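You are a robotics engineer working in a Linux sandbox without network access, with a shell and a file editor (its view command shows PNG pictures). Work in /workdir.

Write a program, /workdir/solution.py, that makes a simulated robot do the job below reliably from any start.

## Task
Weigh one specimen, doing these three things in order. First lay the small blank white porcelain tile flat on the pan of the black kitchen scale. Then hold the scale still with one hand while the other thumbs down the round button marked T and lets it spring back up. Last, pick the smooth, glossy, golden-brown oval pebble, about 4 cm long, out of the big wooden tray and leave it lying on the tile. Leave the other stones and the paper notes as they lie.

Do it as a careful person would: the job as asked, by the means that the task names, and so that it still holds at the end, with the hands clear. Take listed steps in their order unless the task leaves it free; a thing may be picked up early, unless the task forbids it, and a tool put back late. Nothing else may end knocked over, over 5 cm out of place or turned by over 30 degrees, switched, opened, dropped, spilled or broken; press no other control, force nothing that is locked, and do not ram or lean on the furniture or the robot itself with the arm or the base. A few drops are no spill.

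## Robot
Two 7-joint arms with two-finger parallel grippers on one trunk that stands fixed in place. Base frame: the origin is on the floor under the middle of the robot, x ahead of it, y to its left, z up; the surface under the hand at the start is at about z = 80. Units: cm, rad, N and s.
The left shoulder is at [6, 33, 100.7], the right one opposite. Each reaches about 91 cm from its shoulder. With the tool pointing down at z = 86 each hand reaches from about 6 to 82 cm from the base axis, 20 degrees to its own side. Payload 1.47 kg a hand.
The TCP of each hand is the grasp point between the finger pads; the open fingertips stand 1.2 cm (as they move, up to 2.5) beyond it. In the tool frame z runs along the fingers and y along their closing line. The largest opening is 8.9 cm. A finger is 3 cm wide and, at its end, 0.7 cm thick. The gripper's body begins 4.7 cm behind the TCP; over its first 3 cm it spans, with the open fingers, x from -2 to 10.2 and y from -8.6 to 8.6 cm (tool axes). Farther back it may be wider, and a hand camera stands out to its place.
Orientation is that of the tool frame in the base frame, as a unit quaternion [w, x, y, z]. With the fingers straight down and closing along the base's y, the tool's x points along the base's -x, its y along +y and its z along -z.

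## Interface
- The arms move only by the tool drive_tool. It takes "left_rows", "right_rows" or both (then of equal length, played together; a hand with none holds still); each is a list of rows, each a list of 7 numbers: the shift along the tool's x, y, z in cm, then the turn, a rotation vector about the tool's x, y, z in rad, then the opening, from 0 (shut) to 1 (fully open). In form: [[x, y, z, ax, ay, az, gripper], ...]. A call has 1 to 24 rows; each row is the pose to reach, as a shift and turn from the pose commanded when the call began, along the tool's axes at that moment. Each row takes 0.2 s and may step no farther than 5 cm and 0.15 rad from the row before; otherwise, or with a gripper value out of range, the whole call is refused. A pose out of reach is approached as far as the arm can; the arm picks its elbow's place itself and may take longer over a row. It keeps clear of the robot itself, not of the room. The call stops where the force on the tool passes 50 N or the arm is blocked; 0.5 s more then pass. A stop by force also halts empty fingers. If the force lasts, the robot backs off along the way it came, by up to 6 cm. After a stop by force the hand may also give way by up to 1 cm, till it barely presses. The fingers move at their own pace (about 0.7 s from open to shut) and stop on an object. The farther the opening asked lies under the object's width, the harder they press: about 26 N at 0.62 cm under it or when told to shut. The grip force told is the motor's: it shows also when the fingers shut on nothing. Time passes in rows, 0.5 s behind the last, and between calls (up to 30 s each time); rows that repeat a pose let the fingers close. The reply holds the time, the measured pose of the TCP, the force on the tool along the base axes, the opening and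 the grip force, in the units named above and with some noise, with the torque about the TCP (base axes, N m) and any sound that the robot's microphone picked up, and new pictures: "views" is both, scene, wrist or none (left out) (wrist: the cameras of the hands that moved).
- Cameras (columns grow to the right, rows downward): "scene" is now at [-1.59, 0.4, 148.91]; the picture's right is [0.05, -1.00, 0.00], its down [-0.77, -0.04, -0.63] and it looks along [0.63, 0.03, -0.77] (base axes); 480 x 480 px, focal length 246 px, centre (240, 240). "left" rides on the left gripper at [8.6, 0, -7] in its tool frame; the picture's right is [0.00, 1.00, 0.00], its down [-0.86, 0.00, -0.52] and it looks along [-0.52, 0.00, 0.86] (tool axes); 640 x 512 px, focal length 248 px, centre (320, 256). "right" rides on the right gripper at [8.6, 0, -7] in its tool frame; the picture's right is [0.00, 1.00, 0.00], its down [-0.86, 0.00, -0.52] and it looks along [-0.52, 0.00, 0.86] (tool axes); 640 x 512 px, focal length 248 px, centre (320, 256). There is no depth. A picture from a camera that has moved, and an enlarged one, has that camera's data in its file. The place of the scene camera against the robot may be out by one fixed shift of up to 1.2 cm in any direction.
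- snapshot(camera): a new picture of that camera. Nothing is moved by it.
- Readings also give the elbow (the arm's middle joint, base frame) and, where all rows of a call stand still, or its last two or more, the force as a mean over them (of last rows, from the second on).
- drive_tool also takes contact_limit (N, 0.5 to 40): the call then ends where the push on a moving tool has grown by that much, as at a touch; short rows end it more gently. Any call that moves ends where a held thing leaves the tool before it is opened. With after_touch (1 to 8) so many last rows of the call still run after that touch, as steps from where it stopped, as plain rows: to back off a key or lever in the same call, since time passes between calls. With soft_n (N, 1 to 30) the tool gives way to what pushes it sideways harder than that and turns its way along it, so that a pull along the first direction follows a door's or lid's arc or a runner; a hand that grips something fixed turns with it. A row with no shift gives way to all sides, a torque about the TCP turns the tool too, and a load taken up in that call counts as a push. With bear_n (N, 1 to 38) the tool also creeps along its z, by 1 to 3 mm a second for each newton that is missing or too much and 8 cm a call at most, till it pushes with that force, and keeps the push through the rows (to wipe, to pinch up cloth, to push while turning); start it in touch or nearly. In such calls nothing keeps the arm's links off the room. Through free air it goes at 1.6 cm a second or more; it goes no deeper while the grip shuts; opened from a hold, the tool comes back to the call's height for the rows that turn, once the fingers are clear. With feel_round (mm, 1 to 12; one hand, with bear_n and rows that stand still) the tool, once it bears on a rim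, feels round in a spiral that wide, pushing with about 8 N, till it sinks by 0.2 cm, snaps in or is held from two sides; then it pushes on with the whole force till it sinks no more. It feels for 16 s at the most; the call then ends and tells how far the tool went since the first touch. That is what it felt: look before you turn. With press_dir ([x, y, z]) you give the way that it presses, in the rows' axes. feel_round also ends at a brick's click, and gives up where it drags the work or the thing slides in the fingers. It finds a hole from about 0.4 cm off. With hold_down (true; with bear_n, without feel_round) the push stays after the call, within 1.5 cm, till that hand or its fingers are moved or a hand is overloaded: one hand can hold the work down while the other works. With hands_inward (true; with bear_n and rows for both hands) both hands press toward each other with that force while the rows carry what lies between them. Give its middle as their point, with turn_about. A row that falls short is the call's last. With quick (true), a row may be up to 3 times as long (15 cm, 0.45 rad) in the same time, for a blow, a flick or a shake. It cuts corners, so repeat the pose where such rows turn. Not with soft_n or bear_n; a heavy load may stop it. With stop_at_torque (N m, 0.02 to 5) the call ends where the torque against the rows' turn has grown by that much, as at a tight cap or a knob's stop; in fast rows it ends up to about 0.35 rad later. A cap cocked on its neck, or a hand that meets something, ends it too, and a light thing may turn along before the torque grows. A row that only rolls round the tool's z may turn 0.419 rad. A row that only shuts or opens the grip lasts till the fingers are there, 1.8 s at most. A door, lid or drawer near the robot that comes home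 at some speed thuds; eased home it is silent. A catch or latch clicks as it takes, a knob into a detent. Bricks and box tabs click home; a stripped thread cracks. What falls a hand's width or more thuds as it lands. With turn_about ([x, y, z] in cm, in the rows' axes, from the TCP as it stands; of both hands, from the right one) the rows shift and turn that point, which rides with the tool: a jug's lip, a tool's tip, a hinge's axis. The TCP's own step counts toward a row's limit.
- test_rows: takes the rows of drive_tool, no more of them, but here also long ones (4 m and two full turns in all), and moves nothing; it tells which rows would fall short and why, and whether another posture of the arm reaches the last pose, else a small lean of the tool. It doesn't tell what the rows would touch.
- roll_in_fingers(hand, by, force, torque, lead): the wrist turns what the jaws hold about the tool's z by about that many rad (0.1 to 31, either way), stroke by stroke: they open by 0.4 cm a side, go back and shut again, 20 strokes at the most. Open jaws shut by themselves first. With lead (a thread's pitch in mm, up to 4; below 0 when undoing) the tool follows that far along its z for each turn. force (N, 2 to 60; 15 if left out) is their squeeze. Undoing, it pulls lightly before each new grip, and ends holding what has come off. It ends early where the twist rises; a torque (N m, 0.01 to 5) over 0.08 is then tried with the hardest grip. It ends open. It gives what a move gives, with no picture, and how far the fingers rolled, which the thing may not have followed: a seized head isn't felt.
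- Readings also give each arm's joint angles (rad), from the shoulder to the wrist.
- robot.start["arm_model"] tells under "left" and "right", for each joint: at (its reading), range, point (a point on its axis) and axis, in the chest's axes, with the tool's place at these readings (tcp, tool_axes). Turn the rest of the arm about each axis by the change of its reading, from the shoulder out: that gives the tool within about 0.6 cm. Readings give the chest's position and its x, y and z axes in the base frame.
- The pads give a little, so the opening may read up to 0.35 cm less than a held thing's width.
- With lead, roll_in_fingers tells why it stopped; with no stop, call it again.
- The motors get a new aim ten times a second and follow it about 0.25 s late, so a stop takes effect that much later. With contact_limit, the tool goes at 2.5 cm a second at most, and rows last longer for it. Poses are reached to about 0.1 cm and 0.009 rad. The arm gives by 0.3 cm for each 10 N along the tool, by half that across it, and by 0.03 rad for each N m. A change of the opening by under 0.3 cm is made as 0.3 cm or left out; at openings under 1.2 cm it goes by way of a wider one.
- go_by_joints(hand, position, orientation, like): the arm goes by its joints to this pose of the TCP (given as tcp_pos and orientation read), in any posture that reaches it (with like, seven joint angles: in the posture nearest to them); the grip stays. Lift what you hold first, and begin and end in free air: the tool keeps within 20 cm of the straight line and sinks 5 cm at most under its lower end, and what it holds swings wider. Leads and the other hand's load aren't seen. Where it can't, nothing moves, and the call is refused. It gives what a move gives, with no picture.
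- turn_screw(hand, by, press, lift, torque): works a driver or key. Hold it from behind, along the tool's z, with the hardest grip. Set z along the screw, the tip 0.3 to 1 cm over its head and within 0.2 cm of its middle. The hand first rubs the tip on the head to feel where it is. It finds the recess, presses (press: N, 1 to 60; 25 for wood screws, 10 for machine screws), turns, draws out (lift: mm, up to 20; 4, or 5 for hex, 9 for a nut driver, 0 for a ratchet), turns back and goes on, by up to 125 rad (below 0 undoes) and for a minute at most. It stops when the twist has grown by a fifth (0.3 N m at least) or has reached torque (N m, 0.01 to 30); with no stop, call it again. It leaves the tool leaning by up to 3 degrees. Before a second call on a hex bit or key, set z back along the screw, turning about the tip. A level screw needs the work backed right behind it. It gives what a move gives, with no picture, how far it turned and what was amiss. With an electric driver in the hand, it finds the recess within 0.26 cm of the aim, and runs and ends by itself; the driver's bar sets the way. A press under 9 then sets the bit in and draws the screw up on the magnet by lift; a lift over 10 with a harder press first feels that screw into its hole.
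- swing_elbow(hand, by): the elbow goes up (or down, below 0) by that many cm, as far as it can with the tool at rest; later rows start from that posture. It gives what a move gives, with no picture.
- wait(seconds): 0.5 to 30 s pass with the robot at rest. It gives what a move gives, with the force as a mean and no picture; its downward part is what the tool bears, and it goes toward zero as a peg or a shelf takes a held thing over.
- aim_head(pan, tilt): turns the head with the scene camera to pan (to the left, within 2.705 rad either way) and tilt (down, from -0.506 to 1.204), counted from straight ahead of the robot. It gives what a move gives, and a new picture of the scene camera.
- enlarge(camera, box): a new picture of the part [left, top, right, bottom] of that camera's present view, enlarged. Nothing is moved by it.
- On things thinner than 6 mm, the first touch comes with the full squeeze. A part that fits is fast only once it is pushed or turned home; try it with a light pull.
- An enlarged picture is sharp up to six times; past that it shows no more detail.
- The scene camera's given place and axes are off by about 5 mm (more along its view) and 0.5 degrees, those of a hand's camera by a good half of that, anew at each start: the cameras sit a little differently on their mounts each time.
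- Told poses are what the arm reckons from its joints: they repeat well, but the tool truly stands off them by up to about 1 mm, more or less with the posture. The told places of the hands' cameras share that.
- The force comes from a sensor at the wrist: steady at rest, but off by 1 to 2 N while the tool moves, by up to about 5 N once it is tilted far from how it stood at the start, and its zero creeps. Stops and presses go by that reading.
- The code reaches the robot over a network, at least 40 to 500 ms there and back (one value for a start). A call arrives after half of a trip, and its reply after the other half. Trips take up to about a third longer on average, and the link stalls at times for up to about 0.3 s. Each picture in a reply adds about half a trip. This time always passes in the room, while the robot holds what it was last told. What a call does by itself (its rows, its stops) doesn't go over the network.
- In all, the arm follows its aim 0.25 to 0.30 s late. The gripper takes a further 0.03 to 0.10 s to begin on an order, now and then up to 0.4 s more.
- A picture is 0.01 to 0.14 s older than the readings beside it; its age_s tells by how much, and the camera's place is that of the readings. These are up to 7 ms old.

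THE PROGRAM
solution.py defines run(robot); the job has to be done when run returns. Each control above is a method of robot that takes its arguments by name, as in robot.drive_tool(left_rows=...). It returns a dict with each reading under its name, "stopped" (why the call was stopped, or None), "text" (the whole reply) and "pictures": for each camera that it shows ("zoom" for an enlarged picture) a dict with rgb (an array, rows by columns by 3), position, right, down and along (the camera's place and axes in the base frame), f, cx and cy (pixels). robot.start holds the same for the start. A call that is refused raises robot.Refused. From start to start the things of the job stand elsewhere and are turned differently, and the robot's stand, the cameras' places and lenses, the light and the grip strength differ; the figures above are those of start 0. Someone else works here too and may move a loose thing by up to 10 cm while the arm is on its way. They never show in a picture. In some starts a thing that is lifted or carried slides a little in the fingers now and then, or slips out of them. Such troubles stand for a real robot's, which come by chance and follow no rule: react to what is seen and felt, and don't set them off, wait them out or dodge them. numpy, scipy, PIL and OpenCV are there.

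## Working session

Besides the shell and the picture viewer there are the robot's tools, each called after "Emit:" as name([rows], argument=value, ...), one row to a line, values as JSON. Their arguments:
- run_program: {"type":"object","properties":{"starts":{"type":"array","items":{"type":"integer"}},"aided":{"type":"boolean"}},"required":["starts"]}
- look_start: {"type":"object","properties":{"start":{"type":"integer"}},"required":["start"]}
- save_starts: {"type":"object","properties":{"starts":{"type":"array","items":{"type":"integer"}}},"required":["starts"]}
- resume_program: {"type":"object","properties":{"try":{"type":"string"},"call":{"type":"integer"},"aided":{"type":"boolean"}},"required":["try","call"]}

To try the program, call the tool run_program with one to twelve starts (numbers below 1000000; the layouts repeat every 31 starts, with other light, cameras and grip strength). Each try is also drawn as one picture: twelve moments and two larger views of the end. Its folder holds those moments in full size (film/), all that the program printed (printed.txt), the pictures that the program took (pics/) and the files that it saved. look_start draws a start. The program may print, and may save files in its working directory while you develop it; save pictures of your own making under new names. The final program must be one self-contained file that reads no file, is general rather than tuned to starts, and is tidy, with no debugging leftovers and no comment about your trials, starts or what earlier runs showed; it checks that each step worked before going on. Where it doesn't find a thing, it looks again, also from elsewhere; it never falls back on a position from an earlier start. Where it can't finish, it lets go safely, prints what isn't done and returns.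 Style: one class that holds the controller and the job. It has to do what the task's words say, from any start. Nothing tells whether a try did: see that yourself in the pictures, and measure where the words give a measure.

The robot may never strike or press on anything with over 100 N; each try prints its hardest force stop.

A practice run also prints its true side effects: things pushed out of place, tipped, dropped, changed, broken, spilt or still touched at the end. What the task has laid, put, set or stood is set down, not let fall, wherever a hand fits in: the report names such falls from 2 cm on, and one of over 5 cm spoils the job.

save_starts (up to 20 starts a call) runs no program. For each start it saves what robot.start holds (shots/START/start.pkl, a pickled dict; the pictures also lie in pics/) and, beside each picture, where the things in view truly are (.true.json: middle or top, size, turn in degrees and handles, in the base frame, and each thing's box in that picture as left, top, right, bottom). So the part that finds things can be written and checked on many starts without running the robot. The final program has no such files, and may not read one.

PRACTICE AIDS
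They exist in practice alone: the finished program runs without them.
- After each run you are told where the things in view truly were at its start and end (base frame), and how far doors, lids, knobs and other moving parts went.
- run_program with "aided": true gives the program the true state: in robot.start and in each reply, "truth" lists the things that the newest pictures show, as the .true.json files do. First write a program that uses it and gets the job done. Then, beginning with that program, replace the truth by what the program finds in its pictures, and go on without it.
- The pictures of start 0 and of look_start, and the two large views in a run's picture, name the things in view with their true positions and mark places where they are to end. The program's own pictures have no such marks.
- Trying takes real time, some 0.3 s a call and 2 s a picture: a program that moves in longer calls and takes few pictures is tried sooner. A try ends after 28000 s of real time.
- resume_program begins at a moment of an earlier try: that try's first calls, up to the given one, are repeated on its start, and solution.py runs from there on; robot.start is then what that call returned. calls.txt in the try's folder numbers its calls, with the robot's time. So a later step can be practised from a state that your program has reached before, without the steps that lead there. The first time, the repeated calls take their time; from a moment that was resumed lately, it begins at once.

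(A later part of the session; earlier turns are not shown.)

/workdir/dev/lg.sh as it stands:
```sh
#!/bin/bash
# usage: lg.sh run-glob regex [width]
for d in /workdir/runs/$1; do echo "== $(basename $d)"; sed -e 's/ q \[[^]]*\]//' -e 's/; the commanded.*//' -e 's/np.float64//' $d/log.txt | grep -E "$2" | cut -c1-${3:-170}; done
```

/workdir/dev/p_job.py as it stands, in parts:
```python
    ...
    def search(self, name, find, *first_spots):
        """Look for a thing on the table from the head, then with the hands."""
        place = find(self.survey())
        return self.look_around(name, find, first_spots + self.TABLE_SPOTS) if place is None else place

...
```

Emit:
run_program(starts=[9,10,11,12], aided=true)

```text
start 9: the program ran to its end; ended at 523 s after 250 calls; force stops 0; side effects: scale was pushed out of place; picture: runs/009_start9/film.png
truly, at the start (base frame, cm): porcelain streak plate middle [35.5, 17.7, 80.3], turned -41.0 degrees; kitchen scale pan top [32.7, -12.9, 81.8], turned 168.0 degrees; kitchen scale middle [33.1, -11.1, 80.9], turned 168.0 degrees; kitchen scale tare button middle [29.5, -1.6, 81.9], slid to -0.0 (shut 0.0, open 0.2); tumbled carnelian middle [67.3, 3.1, 82.0], turned -90.0 degrees; big amethyst cluster middle [56.2, -12.3, 82.9], turned -90.0 degrees; pale amethyst middle [60.9, -14.1, 82.9], turned -90.0 degrees; dark blue dyed geode half middle [56.1, 19.9, 81.7], turned -90.0 degrees; red agate geode middle [56.5, 10.5, 81.9], turned -90.0 degrees; long dark amethyst middle [60.5, -9.1, 82.4], turned -90.0 degrees; narrow geode half middle [57.6, 13.2, 81.7], turned -90.0 degrees; bismuth crystal middle [57.2, -4.4, 81.6], turned -90.0 degrees; pink geodes note middle [57.5, 20.3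, 80.8], its own corners [[54.6, 22.6, 80.8], [55.4, 17.7, 80.8], [59.7, 17.7, 80.8], [60.5, 22.6, 80.8]], 100% lying open; teal dyed geode half middle [58.7, 22.2, 81.7], turned -90.0 degrees; peach stilbite on basalt middle [56.8, 3.2, 82.0], turned -90.0 degrees; round desert rose middle [55.5, 31.0, 82.7], turned -90.0 degrees
truly, at the end (base frame, cm): porcelain streak plate middle [36.6, -48.3, 82.1], turned -150.0 degrees; kitchen scale pan top [36.4, -48.1, 81.8], turned -166.0 degrees; kitchen scale middle [36.0, -46.4, 80.9], turned -166.0 degrees; kitchen scale tare button middle [28.6, -39.4, 81.9], slid to -0.0 (shut 0.0, open 0.2); tumbled carnelian middle [35.4, -48.1, 83.5], turned -173.0 degrees; round desert rose middle [55.5, 31.0, 82.7], turned -90.0 degrees; steel pin magnet middle [59.0, -44.0, 81.3], turned -90.0 degrees; magnifying glass middle [58.0, 55.0, 80.9], turned -82.0 degrees; gypsum fan middle [58.3, 29.4, 82.3], turned -90.0 degrees; nail brush middle [56.0, -66.0, 81.7], turned -80.0 degrees; big desert rose middle [62.9, 31.4, 83.4], turned -90.0 degrees; small gypsum fan middle [59.2, 26.5, 82.0], turned -90.0 degrees; teal dyed geode half middle [58.7, 22.2, 81.7], turned -90.0 degrees; dark blue dyed geode half middle [56.1, 19.9, 81.7], turned -90.0 degrees; trigger spray bottle middle [53.0, 78.0, 91.2], turned -90.0 degrees; brown chalcedony nodule middle [62.8, 24.3, 82.2], turned -90.0 degrees
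truly, parts that move: kitchen scale tare button slides from 0 (shut) to 2 (open) mm: -0 at the start, -0 to 2 on the way, -0 at the end; spray bottle trigger turns from 0 (shut) to 20 (open) degrees: -0 at the start, -0 to -0 on the way, -0 at the end
Done: the pebble lies on the tile, on the tared scale.

start 10: the program ran to its end; ended at 446 s after 205 calls; force stops 0; side effects: none; picture: runs/009_start10/film.png
truly, at the start (base frame, cm): porcelain streak plate middle [33.1, 31.7, 80.3], turned 152.0 degrees; kitchen scale pan top [41.5, -29.7, 81.8], turned 145.0 degrees; kitchen scale middle [42.5, -28.2, 80.9], turned 145.0 degrees; kitchen scale tare button middle [43.0, -18.0, 81.9], slid to -0.0 (shut 0.0, open 0.2); tumbled carnelian middle [72.3, 8.1, 82.0], turned -90.0 degrees; red agate geode middle [61.5, 15.5, 81.9], turned -90.0 degrees; peach stilbite on basalt middle [61.8, 8.2, 82.0], turned -90.0 degrees; green stilbite note middle [61.2, 8.4, 80.8], its own corners [[59.0, 11.4, 80.8], [58.9, 5.6, 80.8], [64.1, 6.6, 80.8], [63.8, 10.5, 80.8]], 100% lying open; narrow geode half middle [62.6, 18.2, 81.7], turned -90.0 degrees; dark blue dyed geode half middle [61.1, 24.9, 81.7], turned -90.0 degrees; steel pin magnet middle [64.0, -39.0, 81.3], turned -90.0 degrees; green bismuth note middle [62.4, 2.0, 80.8], its own corners [[60.1, 4.3, 80.9], [59.6, 0.1, 80.8], [64.8, -0.7, 80.8], [64.6, 4.7, 80.8]], 100% lying open; bismuth crystal middle [62.2, 0.6, 81.6], turned -90.0 degrees; big amethyst cluster middle [61.2, -7.3, 82.9], turned -90.0 degrees; pink geodes note middle [62.5, 25.3, 80.8], its own corners [[59.6, 27.6, 80.8], [60.4, 22.7, 80.8], [64.7, 22.7, 80.8], [65.5, 27.6, 80.8]], 100% lying open; small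 grey geode half middle [65.4, 21.9, 81.6], turned -90.0 degrees
truly, at the end (base frame, cm): porcelain streak plate middle [41.4, -29.8, 82.1], turned 75.0 degrees; kitchen scale pan top [41.5, -29.7, 81.8], turned 145.0 degrees; kitchen scale middle [42.5, -28.2, 80.9], turned 145.0 degrees; kitchen scale tare button middle [43.0, -18.0, 81.9], slid to -0.0 (shut 0.0, open 0.2); tumbled carnelian middle [41.5, -29.9, 83.5], turned -60.0 degrees; gypsum fan middle [63.3, 34.4, 82.3], turned -90.0 degrees; steel pin magnet middle [64.0, -39.0, 81.3], turned -90.0 degrees; nail brush middle [61.0, -61.0, 81.7], turned -80.0 degrees; magnifying glass middle [63.0, 60.0, 80.9], turned -82.0 degrees; small gypsum fan middle [64.2, 31.5, 82.0], turned -90.0 degrees; dark blue dyed geode half middle [61.1, 24.9, 81.7], turned -90.0 degrees; teal dyed geode half middle [63.7, 27.2, 81.7], turned -90.0 degrees; big desert rose middle [67.9, 36.4, 83.4], turned -90.0 degrees; microfibre cloth middle [43.0, -75.1, 80.3], its own corners [[26.5, -58.1, 80.3], [26.3, -90.5, 80.4], [58.6, -91.3, 80.3], [58.8, -59.0, 80.5]], 100% lying open; pink geodes note middle [62.5, 25.3, 80.8], its own corners [[59.6, 27.6, 80.8], [60.4, 22.7, 80.8], [64.7, 22.7, 80.8], [65.5, 27.6, 80.8]], 100% lying open; brown chalcedony nodule middle [67.8, 29.3, 82.2], turned -90.0 degrees
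truly, parts that move: kitchen scale tare button slides from 0 (shut) to 2 (open) mm: -0 at the start, -0 to 2 on the way, -0 at the end; spray bottle trigger turns from 0 (shut) to 20 (open) degrees: -0 at the start, -0 to -0 on the way, -0 at the end; ultraviolet cabinet door turns from 0 (shut) to 110 (open) degrees: 0 at the start, 0 to 0 on the way, 0 at the end; ultraviolet lamp switch turns from 0 (shut) to 90 (open) degrees: 0 at the start, 0 to 0 on the way, 0 at the end
Done: the pebble lies on the tile, on the tared scale.

start 11: the program ran to its end; ended at 285 s after 122 calls; force stops 0; side effects: scale was pushed out of place; picture: runs/009_start11/film.png
truly, at the start (base frame, cm): porcelain streak plate middle [30.5, 10.4, 80.3], turned -146.0 degrees; kitchen scale pan top [34.6, -9.8, 81.8], turned -108.0 degrees; kitchen scale middle [32.9, -9.2, 80.9], turned -108.0 degrees; kitchen scale tare button middle [23.0, -11.8, 81.9], slid to -0.0 (shut 0.0, open 0.2); tumbled carnelian middle [67.3, 8.1, 82.0], turned -90.0 degrees; big amethyst cluster middle [56.2, -7.3, 82.9], turned -90.0 degrees; pale amethyst middle [60.9, -9.1, 82.9], turned -90.0 degrees; long dark amethyst middle [60.5, -4.1, 82.4], turned -90.0 degrees; bismuth crystal middle [57.2, 0.6, 81.6], turned -90.0 degrees; green bismuth note middle [57.4, 2.0, 80.8], its own corners [[55.1, 4.3, 80.9], [54.6, 0.1, 80.8], [59.8, -0.7, 80.8], [59.6, 4.7, 80.8]], 100% lying open; grey and purple jasper middle [66.9, -7.9, 82.2], turned -90.0 degrees; alabaster slab middle [60.9, 2.0, 81.4], turned -90.0 degrees; green magnesite note middle [62.3, 3.1, 80.8], its own corners [[59.3, 5.3, 80.9], [60.0, 0.6, 80.8], [64.0, -0.2, 80.8], [64.9, 5.7, 80.8]],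 100% lying open; white magnesite slab middle [63.3, 2.5, 81.5], turned -90.0 degrees; steel pin magnet middle [59.0, -39.0, 81.3], turned -90.0 degrees; peach stilbite on basalt middle [56.8, 8.2, 82.0], turned -90.0 degrees
truly, at the end (base frame, cm): porcelain streak plate middle [34.4, 2.0, 80.3], turned -179.0 degrees; kitchen scale pan top [26.0, -60.8, 81.6], turned -106.0 degrees; kitchen scale middle [24.3, -60.3, 80.6], turned -106.0 degrees; kitchen scale tare button middle [14.5, -63.3, 81.1], slid to -0.0 (shut 0.0, open 0.2); tumbled carnelian middle [67.3, 8.1, 82.0], turned -90.0 degrees; round desert rose middle [55.5, 36.0, 82.7], turned -90.0 degrees; curled pink heart note middle [56.5, 40.6, 81.6], its own corners [[54.4, 41.1, 83.6], [54.4, 38.7, 80.8], [59.0, 39.4, 80.8], [59.0, 41.2, 82.8]], 62% lying open; steel pin magnet middle [59.0, -39.0, 81.3], turned -90.0 degrees; gypsum fan middle [58.3, 34.4, 82.3], turned -90.0 degrees; nail brush middle [56.0, -61.0, 81.7], turned -80.0 degrees; magnifying glass middle [58.0, 60.0, 80.9], turned -82.0 degrees; small gypsum fan middle [59.2, 31.5, 82.0], turned -90.0 degrees; big desert rose middle [62.9, 36.4, 83.4], turned -90.0 degrees; dark blue dyed geode half middle [56.1, 24.9, 81.7], turned -90.0 degrees; teal dyed geode half middle [58.7, 27.2, 81.7], turned -90.0 degrees; pink geodes note middle [57.5, 25.3, 80.8], its own corners [[54.6, 27.6, 80.8], [55.4, 22.7, 80.8], [59.7, 22.7, 80.8], [60.5, 27.6, 80.8]], 100% lying open
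truly, parts that move: kitchen scale tare button slides from 0 (shut) to 2 (open) mm: -0 at the start, -0 to -0 on the way, -0 at the end
Stopped: the scale can't be found. Not done: lay the tile on the pan; tare the scale; lay the pebble on the tile.

start 12: the program ran to its end; ended at 1204 s after 490 calls; force stops 0; side effects: none; picture: runs/009_start12/film.png
truly, at the start (base frame, cm): porcelain streak plate middle [32.8, 31.7, 80.3], turned -104.0 degrees; kitchen scale pan top [45.3, 11.3, 81.8], turned 4.0 degrees; kitchen scale middle [45.4, 9.5, 80.9], turned 4.0 degrees; kitchen scale tare button middle [51.5, 1.3, 81.9], slid to -0.0 (shut 0.0, open 0.2); tumbled carnelian middle [72.3, 8.1, 82.0], turned -90.0 degrees; big amethyst cluster middle [61.2, -7.3, 82.9], turned -90.0 degrees; bismuth crystal middle [62.2, 0.6, 81.6], turned -90.0 degrees; pale amethyst middle [65.9, -9.1, 82.9], turned -90.0 degrees; long dark amethyst middle [65.5, -4.1, 82.4], turned -90.0 degrees; round desert rose middle [60.5, 36.0, 82.7], turned -90.0 degrees; dark blue dyed geode half middle [61.1, 24.9, 81.7], turned -90.0 degrees; peach stilbite on basalt middle [61.8, 8.2, 82.0], turned -90.0 degrees; green stilbite note middle [61.2, 8.4, 80.8], its own corners [[59.0, 11.4, 80.8], [58.9, 5.6, 80.8], [64.1, 6.6, 80.8], [63.8, 10.5, 80.8]], 100% lying open; alabaster slab middle [65.9, 2.0, 81.4], turned -90.0 degrees; gypsum fan middle [63.3, 34.4, 82.3], turned -90.0 degrees; teal dyed geode half middle [63.7, 27.2, 81.7], turned -90.0 degrees
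truly, at the end (base frame, cm): porcelain streak plate middle [35.8, 20.7, 81.4], turned -118.0 degrees; kitchen scale pan top [45.3, 11.3, 81.8], turned 4.0 degrees; kitchen scale middle [45.4, 9.5, 80.9], turned 4.0 degrees; kitchen scale tare button middle [51.5, 1.3, 81.9], slid to -0.0 (shut 0.0, open 0.2); tumbled carnelian middle [72.3, 8.1, 82.0], turned -90.0 degrees; round desert rose middle [60.5, 36.0, 82.7], turned -90.0 degrees; curled pink heart note middle [61.5, 40.6, 81.6], its own corners [[59.4, 41.1, 83.6], [59.4, 38.7, 80.8], [64.0, 39.4, 80.8], [64.0, 41.2, 82.8]], 62% lying open; steel pin magnet middle [64.0, -39.0, 81.3], turned -90.0 degrees; gypsum fan middle [63.3, 34.4, 82.3], turned -90.0 degrees; nail brush middle [61.0, -61.0, 81.7], turned -80.0 degrees; magnifying glass middle [63.0, 60.0, 80.9], turned -82.0 degrees; small gypsum fan middle [64.2, 31.5, 82.0], turned -90.0 degrees; dark blue dyed geode half middle [61.1, 24.9, 81.7], turned -90.0 degrees; teal dyed geode half middle [63.7, 27.2, 81.7], turned -90.0 degrees; big desert rose middle [67.9, 36.4, 83.4], turned -90.0 degrees; microfibre cloth middle [43.0, -75.1, 80.3], its own corners [[26.5, -58.1, 80.3], [26.3, -90.5, 80.4], [58.6, -91.3, 80.3], [58.8, -59.0, 80.5]], 100% lying open
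truly, parts that move: kitchen scale tare button slides from 0 (shut) to 2 (open) mm: -0 at the start, -0 to -0 on the way, -0 at the end
Stopped: too many tries. Not done: lay the tile on the pan; tare the scale; lay the pebble on the tile.
```

```bash
cd /workdir && sed -e 's/ q \[[^]]*\]//' -e 's/; the commanded.*//' runs/009_start11/log.txt | awk '/DROP/{f=1} f' | grep -v "^>> plan" | head -48 | cut -c1-175
```

```text
DROP edge [33.87  0.19 85.98  0.44  0.   -0.  ]
   . drive r 63.0 [33.8, 0.18, 85.94] F [0.0, 0.1, 0.1] w 6.49 
   . drive r 65.2 [33.81, 0.18, 85.94] F [0.0, 0.0, 0.2] w 0.0 
<< set_down False
>> put_down 65.2 
   . drive r 67.5 [33.79, 0.21, 91.96] F [0.1, 0.0, 0.1] w 0.0 
<< lay_tile False
>> check 67.5 (0,)
   . drive r 69.7 [29.39, -9.81, 100.46] F [0.3, 0.2, -0.2] w 8.88 
SEE scale [('right', 13)] got [33.12 -8.88 81.8   4.4 ] err [ 0.23  0.32 -0.    0.02] score 3.03 tilt 0
SEE tile [('right', 13)] got [33.62  1.02 80.3   0.34] err [-0.08  0.72 -1.5  -0.5 ] score 1.56 tilt 22
DONE 0
>> lay_tile 69.7 
   . drive r 75.7 [38.07, -45.01, 102.99] F [-0.1, 0.3, 0.4] w 8.88 
SEE tile [('scene', 14), ('scene', 15), ('scene', 16)] got [33.75 -0.25 82.1   0.41] err [ 0.05 -0.55  0.3   3.5 ] score 1.41 tilt 22
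crowding [0.5  0.51 0.5  0.58 0.49 0.5  0.5  0.51 0.5  0.57]
<< plan_transfer ('right', array([33.75, -0.25, 82.38,  0.41,  0.  ,  0.  ]), np.float64(5.0), array([34.84, -9.43, 84.18,  0.26,  0.  ,  0.  ]))
   . drive r 83.1 [33.89, -0.27, 93.31] F [-0.2, 0.0, 0.4] w 6.99 
SEE tile [('right', 17)] got [33.6   0.5  80.3   0.32] err [-0.1  0.2 -1.5 -1.5] score 1.2 tilt 22
crowding [0.5  0.5  0.48 0.55 0.38 0.5  0.5  0.5  0.48 0.5 ]
>> push_tile_off_edge 83.1 
   . drive r 87.4 [31.86, -4.84, 89.63] F [0.2, 0.0, 0.4] w 0.0 
   . drive r 91.4 [31.91, -4.85, 84.66] F [0.1, -0.1, 0.2] w 0.0 
   . drive r 95.7 [33.69, 0.67, 84.69] F [-0.2, -0.3, 0.0] w 0.0 
   . drive r 98.0 [33.64, 0.72, 90.71] F [-0.1, -0.1, 0.1] w 0.0 
<< lay_tile False
>> check 98.0 (0,)
   . drive r 100.2 [29.56, -7.91, 100.41] F [-0.4, 0.0, 0.1] w 8.88 
SEE scale [('right', 18)] got [33.25 -9.   81.8   4.4 ] err [ 0.35  0.2  -0.    0.02] score 3.21 tilt 0
SEE tile [('right', 18)] got [35.    3.25 80.3   0.17] err [ 0.2   0.25  0.   -0.5 ] score 1.88 tilt 0
DONE 0
>> lay_tile 100.2 
   . drive r 106.4 [38.05, -44.97, 103.1] F [0.5, 0.4, 0.5] w 8.88 
>> move_by_joints 106.4 
   . go_by r 108.7 [37.97, -45.01, 102.95] F [-0.2, -0.2, 0.6] w 8.88 
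<< move_by_joints True
SEE tile [('scene', 19), ('scene', 20), ('scene', 21)] got [35.    2.5  80.3   0.18] err [ 0.2 -0.5  0.   0.5] score 1.82 tilt 0
crowding [0.15 0.29 0.03 0.43 0.   0.36 0.25 0.44 0.14 0.49]
<< plan_transfer ('right', array([34.64,  4.47, 82.11,  1.75,  0.  ,  0.  ]), np.float64(6.5), array([35.48, -7.62, 83.91,  1.31,  0.  ,  0.  ]))
   . drive r 117.2 [34.79, 4.52, 93.15] F [0.2, 0.0, 0.4] w 8.49 
SEE tile [('right', 22)] got [34.6   3.15 80.3   0.17] err [-0.2   0.15  0.   -0.5 ] score 1.9 tilt 0
crowding [0.07 0.21 0.   0.35 0.   0.26 0.14 0.37 0.06 0.44]
<< plan_transfer ('right', array([34.43,  4.14, 82.11,  1.74,  0.  ,  0.  ]), np.float64(6.5), array([34.96, -8.56, 83.91,  1.57,  0.  ,  0.  ]))
   . drive r 120.4 [34.44, 4.14, 86.56] F [-0.1, 0.2, 0.3] w 8.49 
SEE tile [('right', 23)] got [34.6   3.15 80.3   0.17] err [-0.2   0.15  0.   -0.5 ] score 1.9 tilt 0
crowding [0.07 0.21 0.   0.35 0.   0.26 0.14 0.37 0.06 0.44]
<< plan_transfer ('right', array([34.43,  4.14, 82.11,  1.74,  0.  ,  0.  ]), np.float64(6.5), array([34.96, -8.56, 83.91,  1.57,  0.  ,  0.  ]))
>> close_on 120.4 
```

```bash
cd /workdir && sed -e 's/ q \[[^]]*\]//' -e 's/; the commanded.*//' runs/009_start12/log.txt | awk '/DROP/{f=1} f' | grep -v "^>> plan" | sed -n '9,44p' | cut -c1-175; dev/lg.sh "009_start10" "SEE (fallen|pebble|moved|zero)|DROP|held thing|push_tile|DONE|<< (lay|close_on False|set_down False)" 150
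```

```text
   . drive r 67.4 [43.42, 6.31, 100.42] F [-0.6, 0.1, 0.0] w 8.88 
SEE scale [('right', 13)] got [45.38  9.62 81.8   0.07] err [-0.02  0.12 -0.    0.02] score 3.26 tilt 0
SEE tile [('right', 13)] got [35.38 20.77 82.1   1.1 ] err [-0.42  0.07  0.7   1.  ] score 1.14 tilt 27
DONE 0
>> lay_tile 67.4 
   . drive r 73.9 [38.08, -44.99, 102.89] F [-0.4, -0.2, 0.5] w 8.88 
SEE tile [('scene', 14), ('scene', 15), ('scene', 16)] got [35.9  18.9  82.1   1.18] err [ 0.1 -1.8  0.7  5.5] score 1.42 tilt 27
crowding [0.   0.09 0.   0.23 0.   0.5  0.5  0.5  0.44 0.5 ]
<< plan_transfer ('left', array([34.98, 19.28, 82.11, -0.39,  0.  ,  0.  ]), np.float64(6.5), array([44.38, 11.92, 83.91,  5.76,  0.  ,  0.  ]))
   . drive l 80.2 [35.0, 19.29, 93.13] F [0.0, 0.7, 0.0] w 8.48 
SEE tile [('left', 17)] got [35.5  21.   82.1   1.06] err [-0.3  0.3  0.7 -1. ] score 1.12 tilt 27
crowding [0.   0.01 0.   0.09 0.   0.44 0.31 0.5  0.17 0.5 ]
<< plan_transfer ('left', array([35.5 , 21.  , 82.11, -0.51,  0.  ,  0.  ]), np.float64(6.5), array([45.25, 11.42, 83.91,  5.76,  0.  ,  0.  ]))
   . drive l 83.5 [35.43, 20.96, 86.57] F [0.0, 0.3, -0.3] w 8.48 
SEE tile [('left', 18)] got None err None score 0.97 tilt 27
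   . drive l 89.0 [36.23, 23.55, 94.88] F [-0.2, 0.2, 0.0] w 8.88 
SEE tile [('left', 19)] got [35.85 20.9  80.3   1.09] err [ 0.05  0.2  -1.1   0.5 ] score 1.61 tilt 27
crowding [0.   0.04 0.   0.17 0.   0.45 0.32 0.5  0.18 0.5 ]
<< plan_transfer ('left', array([35.85, 20.9 , 82.11, -0.48,  0.  ,  0.  ]), np.float64(6.5), array([45.25, 11.42, 83.91,  5.5 ,  0.  ,  0.  ]))
   . drive l 94.3 [35.79, 20.86, 86.56] F [-0.3, 0.5, 0.0] w 8.48 
SEE tile [('left', 20)] got None err None score 0.96 tilt 27
   . drive l 99.8 [36.58, 23.39, 93.09] F [-0.5, 0.6, -0.1] w 8.88 
SEE tile [('left', 21)] got [35.75 20.85 80.3   1.09] err [-0.05  0.15 -1.1   0.5 ] score 1.56 tilt 27
crowding [0.   0.03 0.   0.16 0.   0.45 0.33 0.5  0.19 0.5 ]
<< plan_transfer ('left', array([35.75, 20.85, 82.11, -0.48,  0.  ,  0.  ]), np.float64(6.5), array([45.25, 11.42, 83.91,  5.5 ,  0.  ,  0.  ]))
   . drive l 105.2 [35.72, 20.85, 86.63] F [-0.2, -0.1, -0.1] w 8.48 
SEE tile [('left', 22)] got None err None score 0.97 tilt 27
   . drive l 110.7 [36.42, 23.33, 93.07] F [-0.7, 0.3, -0.2] w 8.88 
SEE tile [('left', 23)] got [35.8  20.9  80.3   1.09] err [ 0.   0.2 -1.1  0.5] score 1.58 tilt 27
crowding [0.   0.04 0.   0.16 0.   0.45 0.32 0.5  0.18 0.5 ]
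<< plan_transfer ('left', array([35.8 , 20.9 , 82.11, -0.48,  0.  ,  0.  ]), np.float64(6.5), array([45.25, 11.42, 83.91,  5.5 ,  0.  ,  0.  ]))
   . drive l 116.0 [35.81, 20.9, 86.55] F [-0.4, -0.1, 0.0] w 8.48 
SEE tile [('left', 24)] got None err None score 0.96 tilt 27
   . drive l 121.6 [36.44, 23.47, 93.05] F [-0.4, 0.5, 0.1] w 8.88 
SEE tile [('left', 25)] got [35.8  20.95 80.3   1.09] err [ 0.    0.25 -1.1   0.5 ] score 1.6 tilt 27
<< lay_tile False
== 009_start10
DONE 0
DROP edge [ 39.74 -13.81  85.98  -1.21  -0.     0.  ]
<< set_down False
<< lay_tile False
DONE 0
SEE moved 20 False [0.95, 0.95] true shift [0.12 0.3 ]
<< lay_tile True
DONE 1
SEE moved 22 False [1.49, 1.49] true shift [-0.12  0.05]
SEE moved 23 False [2.46, 2.47] true shift [-0.12  0.05]
SEE zero True
DONE 2
SEE pebble [('scene', 28), ('scene', 29), ('scene', 30), ('scene', 31), ('scene', 32)] got [72.59  8.1  81.95  1.31] err [  0.29   0.    -0.05 -15.  ]
SEE pebble [('left', 33)] got [72.71  7.95 81.95  1.57] err [ 0.41 -0.15 -0.05  0.  ] score 1.64 tilt 0
SEE pebble [('left', 34)] got [72.77  7.88 81.95  1.83] err [ 0.47 -0.22 -0.05 15.  ] score 1.62 tilt 0
DROP table [ 49.76 -16.09  90.39  -0.8    0.15   0.  ]
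<< set_down False
<< lay_pebble False
SEE pebble [('left', 35)] got None err None score 1.04 tilt 0
DONE 2
SEE fallen 36 [54.23 -8.52 81.15  2.88] err [-0.17  1.98  0.05] true [ 54.4  -10.5   81.1   -0.49] [0.64, 0.6, 0.51, 0.5, 0.5, 0.57] head [ 0.4  -0.85
<< close_on False
<< lay_pebble False
SEE pebble [('right', 39)] got None err None score 0.96 tilt 0
DONE 2
SEE fallen 40 [54.23 -8.59 81.15  2.88] err [-0.17  1.91  0.05] true [ 54.4  -10.5   81.1   -0.49] [0.64, 0.62, 0.52, 0.51, 0.5, 0.56] head [ 0.4  -0.
   . drive r 225.1 [53.81, -8.25, 84.54] F [-0.3, 0.0, 0.6] w 1.2 ['stopped in row 4 (right hand): the held thing left the tool
<< close_on False
<< lay_pebble False
SEE pebble [('right', 43)] got None err None score 0.99 tilt 0
DONE 2
SEE fallen 44 [54.29 -7.07 81.15  0.52] err [-0.71  1.73  0.05] true [55.   -8.8  81.1  -0.66] [0.6, 0.59, 0.54, 0.52, 0.5, 0.54] head [ 0.4  -0.85  0
<< close_on False
<< lay_pebble False
SEE pebble [('right', 47)] got None err None score 1.06 tilt 0
DONE 2
SEE fallen 48 [54.23 -5.37 81.15  0.26] err [-0.57  1.73  0.05] true [54.8  -7.1  81.1  -0.63] [0.63, 0.56, 0.54, 0.52, 0.5, 0.56] head [ 0.4  -0.85  
<< close_on False
<< lay_pebble False
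SEE pebble [('right', 51)] got None err None score 1.11 tilt 0
DONE 2
SEE fallen 52 [54.23 -5.3  81.15  0.26] err [-0.47  1.8   0.05] true [54.7  -7.1  81.1  -0.63] [0.62, 0.57, 0.52, 0.5, 0.5, 0.55] head [ 0.4  -0.85  0
<< close_on False
<< lay_pebble False
SEE pebble [('right', 55)] got None err None score 1.05 tilt 0
DONE 2
SEE fallen 56 [53.96 -3.78 81.15  0.  ] err [-0.44  1.62  0.05] true [54.4  -5.4  81.1  -0.61] [0.61, 0.57, 0.51, 0.52, 0.52, 0.49] head [ 0.4  -0.85 
   . drive r 324.0 [54.23, -3.6, 84.6] F [-0.3, -0.3, 0.9] w 1.23 ['stopped in row 4 (right hand): the held thing left the tool
<< close_on False
<< lay_pebble False
SEE pebble [('right', 59)] got None err None score 1.04 tilt 0
DONE 2
SEE fallen 60 [73.15 66.64 81.15  0.52] err [18.65 70.54  0.05] true [54.5 -3.9 81.1 -0.4] [0.57, 0.54, 0.52, 0.51, 0.5, 0.57] head [ 0.4  -0.85  0.  
<< close_on False
<< lay_pebble False
SEE pebble [('right', 63)] got None err None score 1.01 tilt 0
DONE 2
SEE fallen 64 [52.84 -4.05 81.15  1.83] err [-1.66 -0.15  0.05] true [54.5 -3.9 81.1 -0.4] [0.57, 0.58, 0.59, 0.51, 0.49, 0.45] head [ 0.4  -0.85  0. 
SEE moved 67 False [1.63, 1.63] true shift [-0.12  0.18]
<< lay_pebble True
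SEE pebble [('right', 68)] got [ 43.6  -30.34  83.55   2.62] err [ 0.1  -0.24  0.05  0.  ] score 1.4 tilt 0
SEE pebble [('right', 69)] got [ 43.57 -29.99  83.55   2.62] err [0.07 0.11 0.05 0.  ] score 1.4 tilt 0
SEE pebble [('right', 70)] got [ 43.23 -29.95  83.55   2.62] err [-0.27  0.15  0.05  0.  ] score 1.45 tilt 0
DONE 2
SEE pebble [('right', 71)] got [ 43.41 -29.93  83.55   2.62] err [-0.09  0.17  0.05  0.  ] score 1.46 tilt 0
SEE pebble [('right', 72)] got [ 43.31 -29.99  83.55   2.62] err [-0.19  0.11  0.05  0.  ] score 1.47 tilt 0
SEE moved 73 False [1.94, 1.94] true shift [ 0.25 -0.07]
<< lay_pebble True
SEE pebble [('right', 74)] got [ 41.59 -29.7   83.55   2.09] err [0.09 0.2  0.05 0.  ] score 1.65 tilt 0
DONE 3
```

```bash
cd /workdir && sed -e 's/; the commanded.*//' runs/009_start11/log.txt | awk '/>> close_on 120.4/{f=1} f' | grep -v "^>> plan" | head -24 | cut -c1-215; echo; grep -E "drive|go_by|SEE scale" runs/009_start9/log.txt | python3 -c "
import sys,re
L=sys.stdin.read().split('\n'); last=None
for i,l in enumerate(L):
    if l.startswith('SEE scale'):
        m=re.search(r'got \[([^]]*)\]',l)
        if m:
            p=[float(x) for x in m.group(1).split()]
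            if last and abs(p[1]-last[1])>3: print('\n'.join(x[:200] for x in L[max(0,i-12):i+1])); break
            last=p
"
```

```text
>> close_on 120.4 
   . drive r 125.5 [34.46, 4.1, 82.14] F [0.1, -0.1, 0.4] w 8.49 q [0.447, 0.241, 0.476, 2.231, -0.178, 0.705, -0.686] 
   . drive r 127.4 [34.46, 4.11, 82.17] F [-0.1, 0.3, 1.1] w 6.49 q [0.445, 0.241, 0.478, 2.231, -0.176, 0.707, -0.693] 
   . drive r 129.2 [34.46, 4.11, 82.17] F [-0.1, 0.1, 1.1] w 6.49 q [0.445, 0.241, 0.478, 2.231, -0.176, 0.707, -0.693] 
<< close_on True
>> set_down 129.2 
   . drive r 131.4 [34.78, -7.12, 85.63] F [-0.1, 0.0, 0.2] w 0.0 q [0.314, -0.11, 0.421, 2.501, 0.063, 0.742, -0.96] ['stopped in row 6 (right hand): the held thing left the tool
<< set_down False
>> put_down 131.4 
   . drive r 133.5 [34.72, -7.12, 91.67] F [0.2, 0.0, 0.2] w 0.0 q [0.326, -0.232, 0.396, 2.419, 0.106, 0.941, -0.998] 
<< lay_tile False
>> check 133.5 (0,)
   . drive r 135.5 [33.31, -12.82, 100.38] F [0.1, -0.2, -0.1] w 8.88 q [0.326, -0.565, 0.168, 2.473, 0.297, 1.154, -1.21] 
SEE scale [('right', 24)] got [32.5  -9.   81.8   4.43] err [-0.1   0.4  -0.    0.03] score 2.92 tilt 0
SEE tile [('right', 24)] got [34.5   2.15 80.3   0.02] err [-0.1   0.35  0.    0.  ] score 1.75 tilt 0
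DONE 0
>> lay_tile 135.5 
   . drive r 143.0 [37.78, -45.03, 103.0] F [0.3, 0.2, -0.1] w 8.88 q [-0.452, -0.476, 0.072, 2.311, 0.038, 1.304, -0.033] 
SEE tile [('scene', 25), ('scene', 26), ('scene', 27)] got [34.85  1.25 80.3   0.  ] err [ 0.25 -0.55  0.   -1.  ] score 1.77 tilt 0
crowding [0.18 0.32 0.04 0.56 0.   0.5  0.5  0.5  0.49 0.5 ]
<< plan_transfer ('right', array([34.85,  3.25, 82.11,  1.57,  0.  ,  0.  ]), np.float64(6.5), array([34.75, -7.56, 83.91,  1.31,  0.  ,  0.  ]))
   . drive r 151.3 [34.83, 3.31, 93.08] F [0.3, -0.2, 0.3] w 8.49 q [0.258, 0.028, 0.646, 2.124, -0.019, 0.998, -0.66] 
SEE tile [('right', 28)] got [34.5   2.   80.3   0.02] err [-0.1  0.2  0.   0. ] score 1.9 tilt 0
crowding [0.1  0.24 0.   0.4  0.   0.47 0.44 0.49 0.38 0.49]

   . drive l 107.3 [33.37, 4.9, 82.42] F [-0.1, 0.2, 0.2] w 4.99 q [0.829, -0.009, -0.031, 2.515, -0.002, 0.632, -0.363] 
   . drive l 108.9 [33.37, 4.9, 82.42] F [-0.3, 0.7, 1.0] w 4.99 q [0.829, -0.009, -0.031, 2.515, -0.002, 0.632, -0.363] 
   . drive l 111.2 [31.64, -8.35, 85.96] F [-0.6, 1.8, -2.4] w 4.99 q [0.925, 0.194, 0.094, 2.133, -0.023, 0.817, -0.272] 
   . drive l 116.5 [30.99, -18.93, 85.95] F [-0.3, 1.3, -2.4] w 5.04 q [1.058, 0.466, 0.075, 1.737, -0.042, 0.942, -0.161] 
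   . drive l 121.8 [32.95, -29.17, 85.97] F [-1.0, 1.7, -1.8] w 5.04 q [1.114, 0.853, 0.082, 1.096, -0.066, 1.196, -0.119] 
   . drive l 126.5 [33.84, -33.09, 85.9] F [-0.3, 2.0, -2.4] w 5.04 q [1.161, 1.288, 0.075, 0.314, -0.072, 1.539, -0.126] ['left hand out of reach, approached as far as the arm can: row 3 (row 3: the 
   . drive l 130.5 [33.24, 4.95, 84.41] F [-0.4, 0.4, -0.4] w 5.04 q [0.822, -0.061, -0.023, 2.503, -0.002, 0.698, -0.361] 
   . drive l 132.8 [33.28, 4.83, 83.0] F [-0.7, 0.4, 0.4] w 5.04 q [0.82, -0.024, -0.019, 2.512, 0.0, 0.649, -0.361] ["stopped in row 8 (left hand): the force on the tool changed by as much as was ask
   . drive l 134.5 [33.29, 4.82, 83.0] F [-0.5, 0.4, 0.1] w 6.53 q [0.82, -0.024, -0.019, 2.512, 0.0, 0.649, -0.361] 
   . drive l 136.4 [33.26, 4.87, 88.99] F [-0.3, 0.3, 0.1] w 6.53 q [0.813, -0.155, -0.012, 2.449, -0.002, 0.845, -0.36] 
   . drive l 140.6 [37.92, 44.99, 102.98] F [-0.3, 0.1, 0.0] w 6.53 q [0.127, -0.515, -0.391, 2.304, -0.197, 1.325, 0.194] 
   . drive r 143.3 [32.87, -44.05, 100.39] F [0.5, 0.0, -0.4] w 8.88 q [0.346, -0.986, -0.635, 2.581, -0.419, 1.285, -0.524] 
SEE scale [('right', 32)] got [ 36.12 -46.5   81.8    3.4 ] err [ 0.12 -0.1  -0.    0.68] score 3.29 tilt 0
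```

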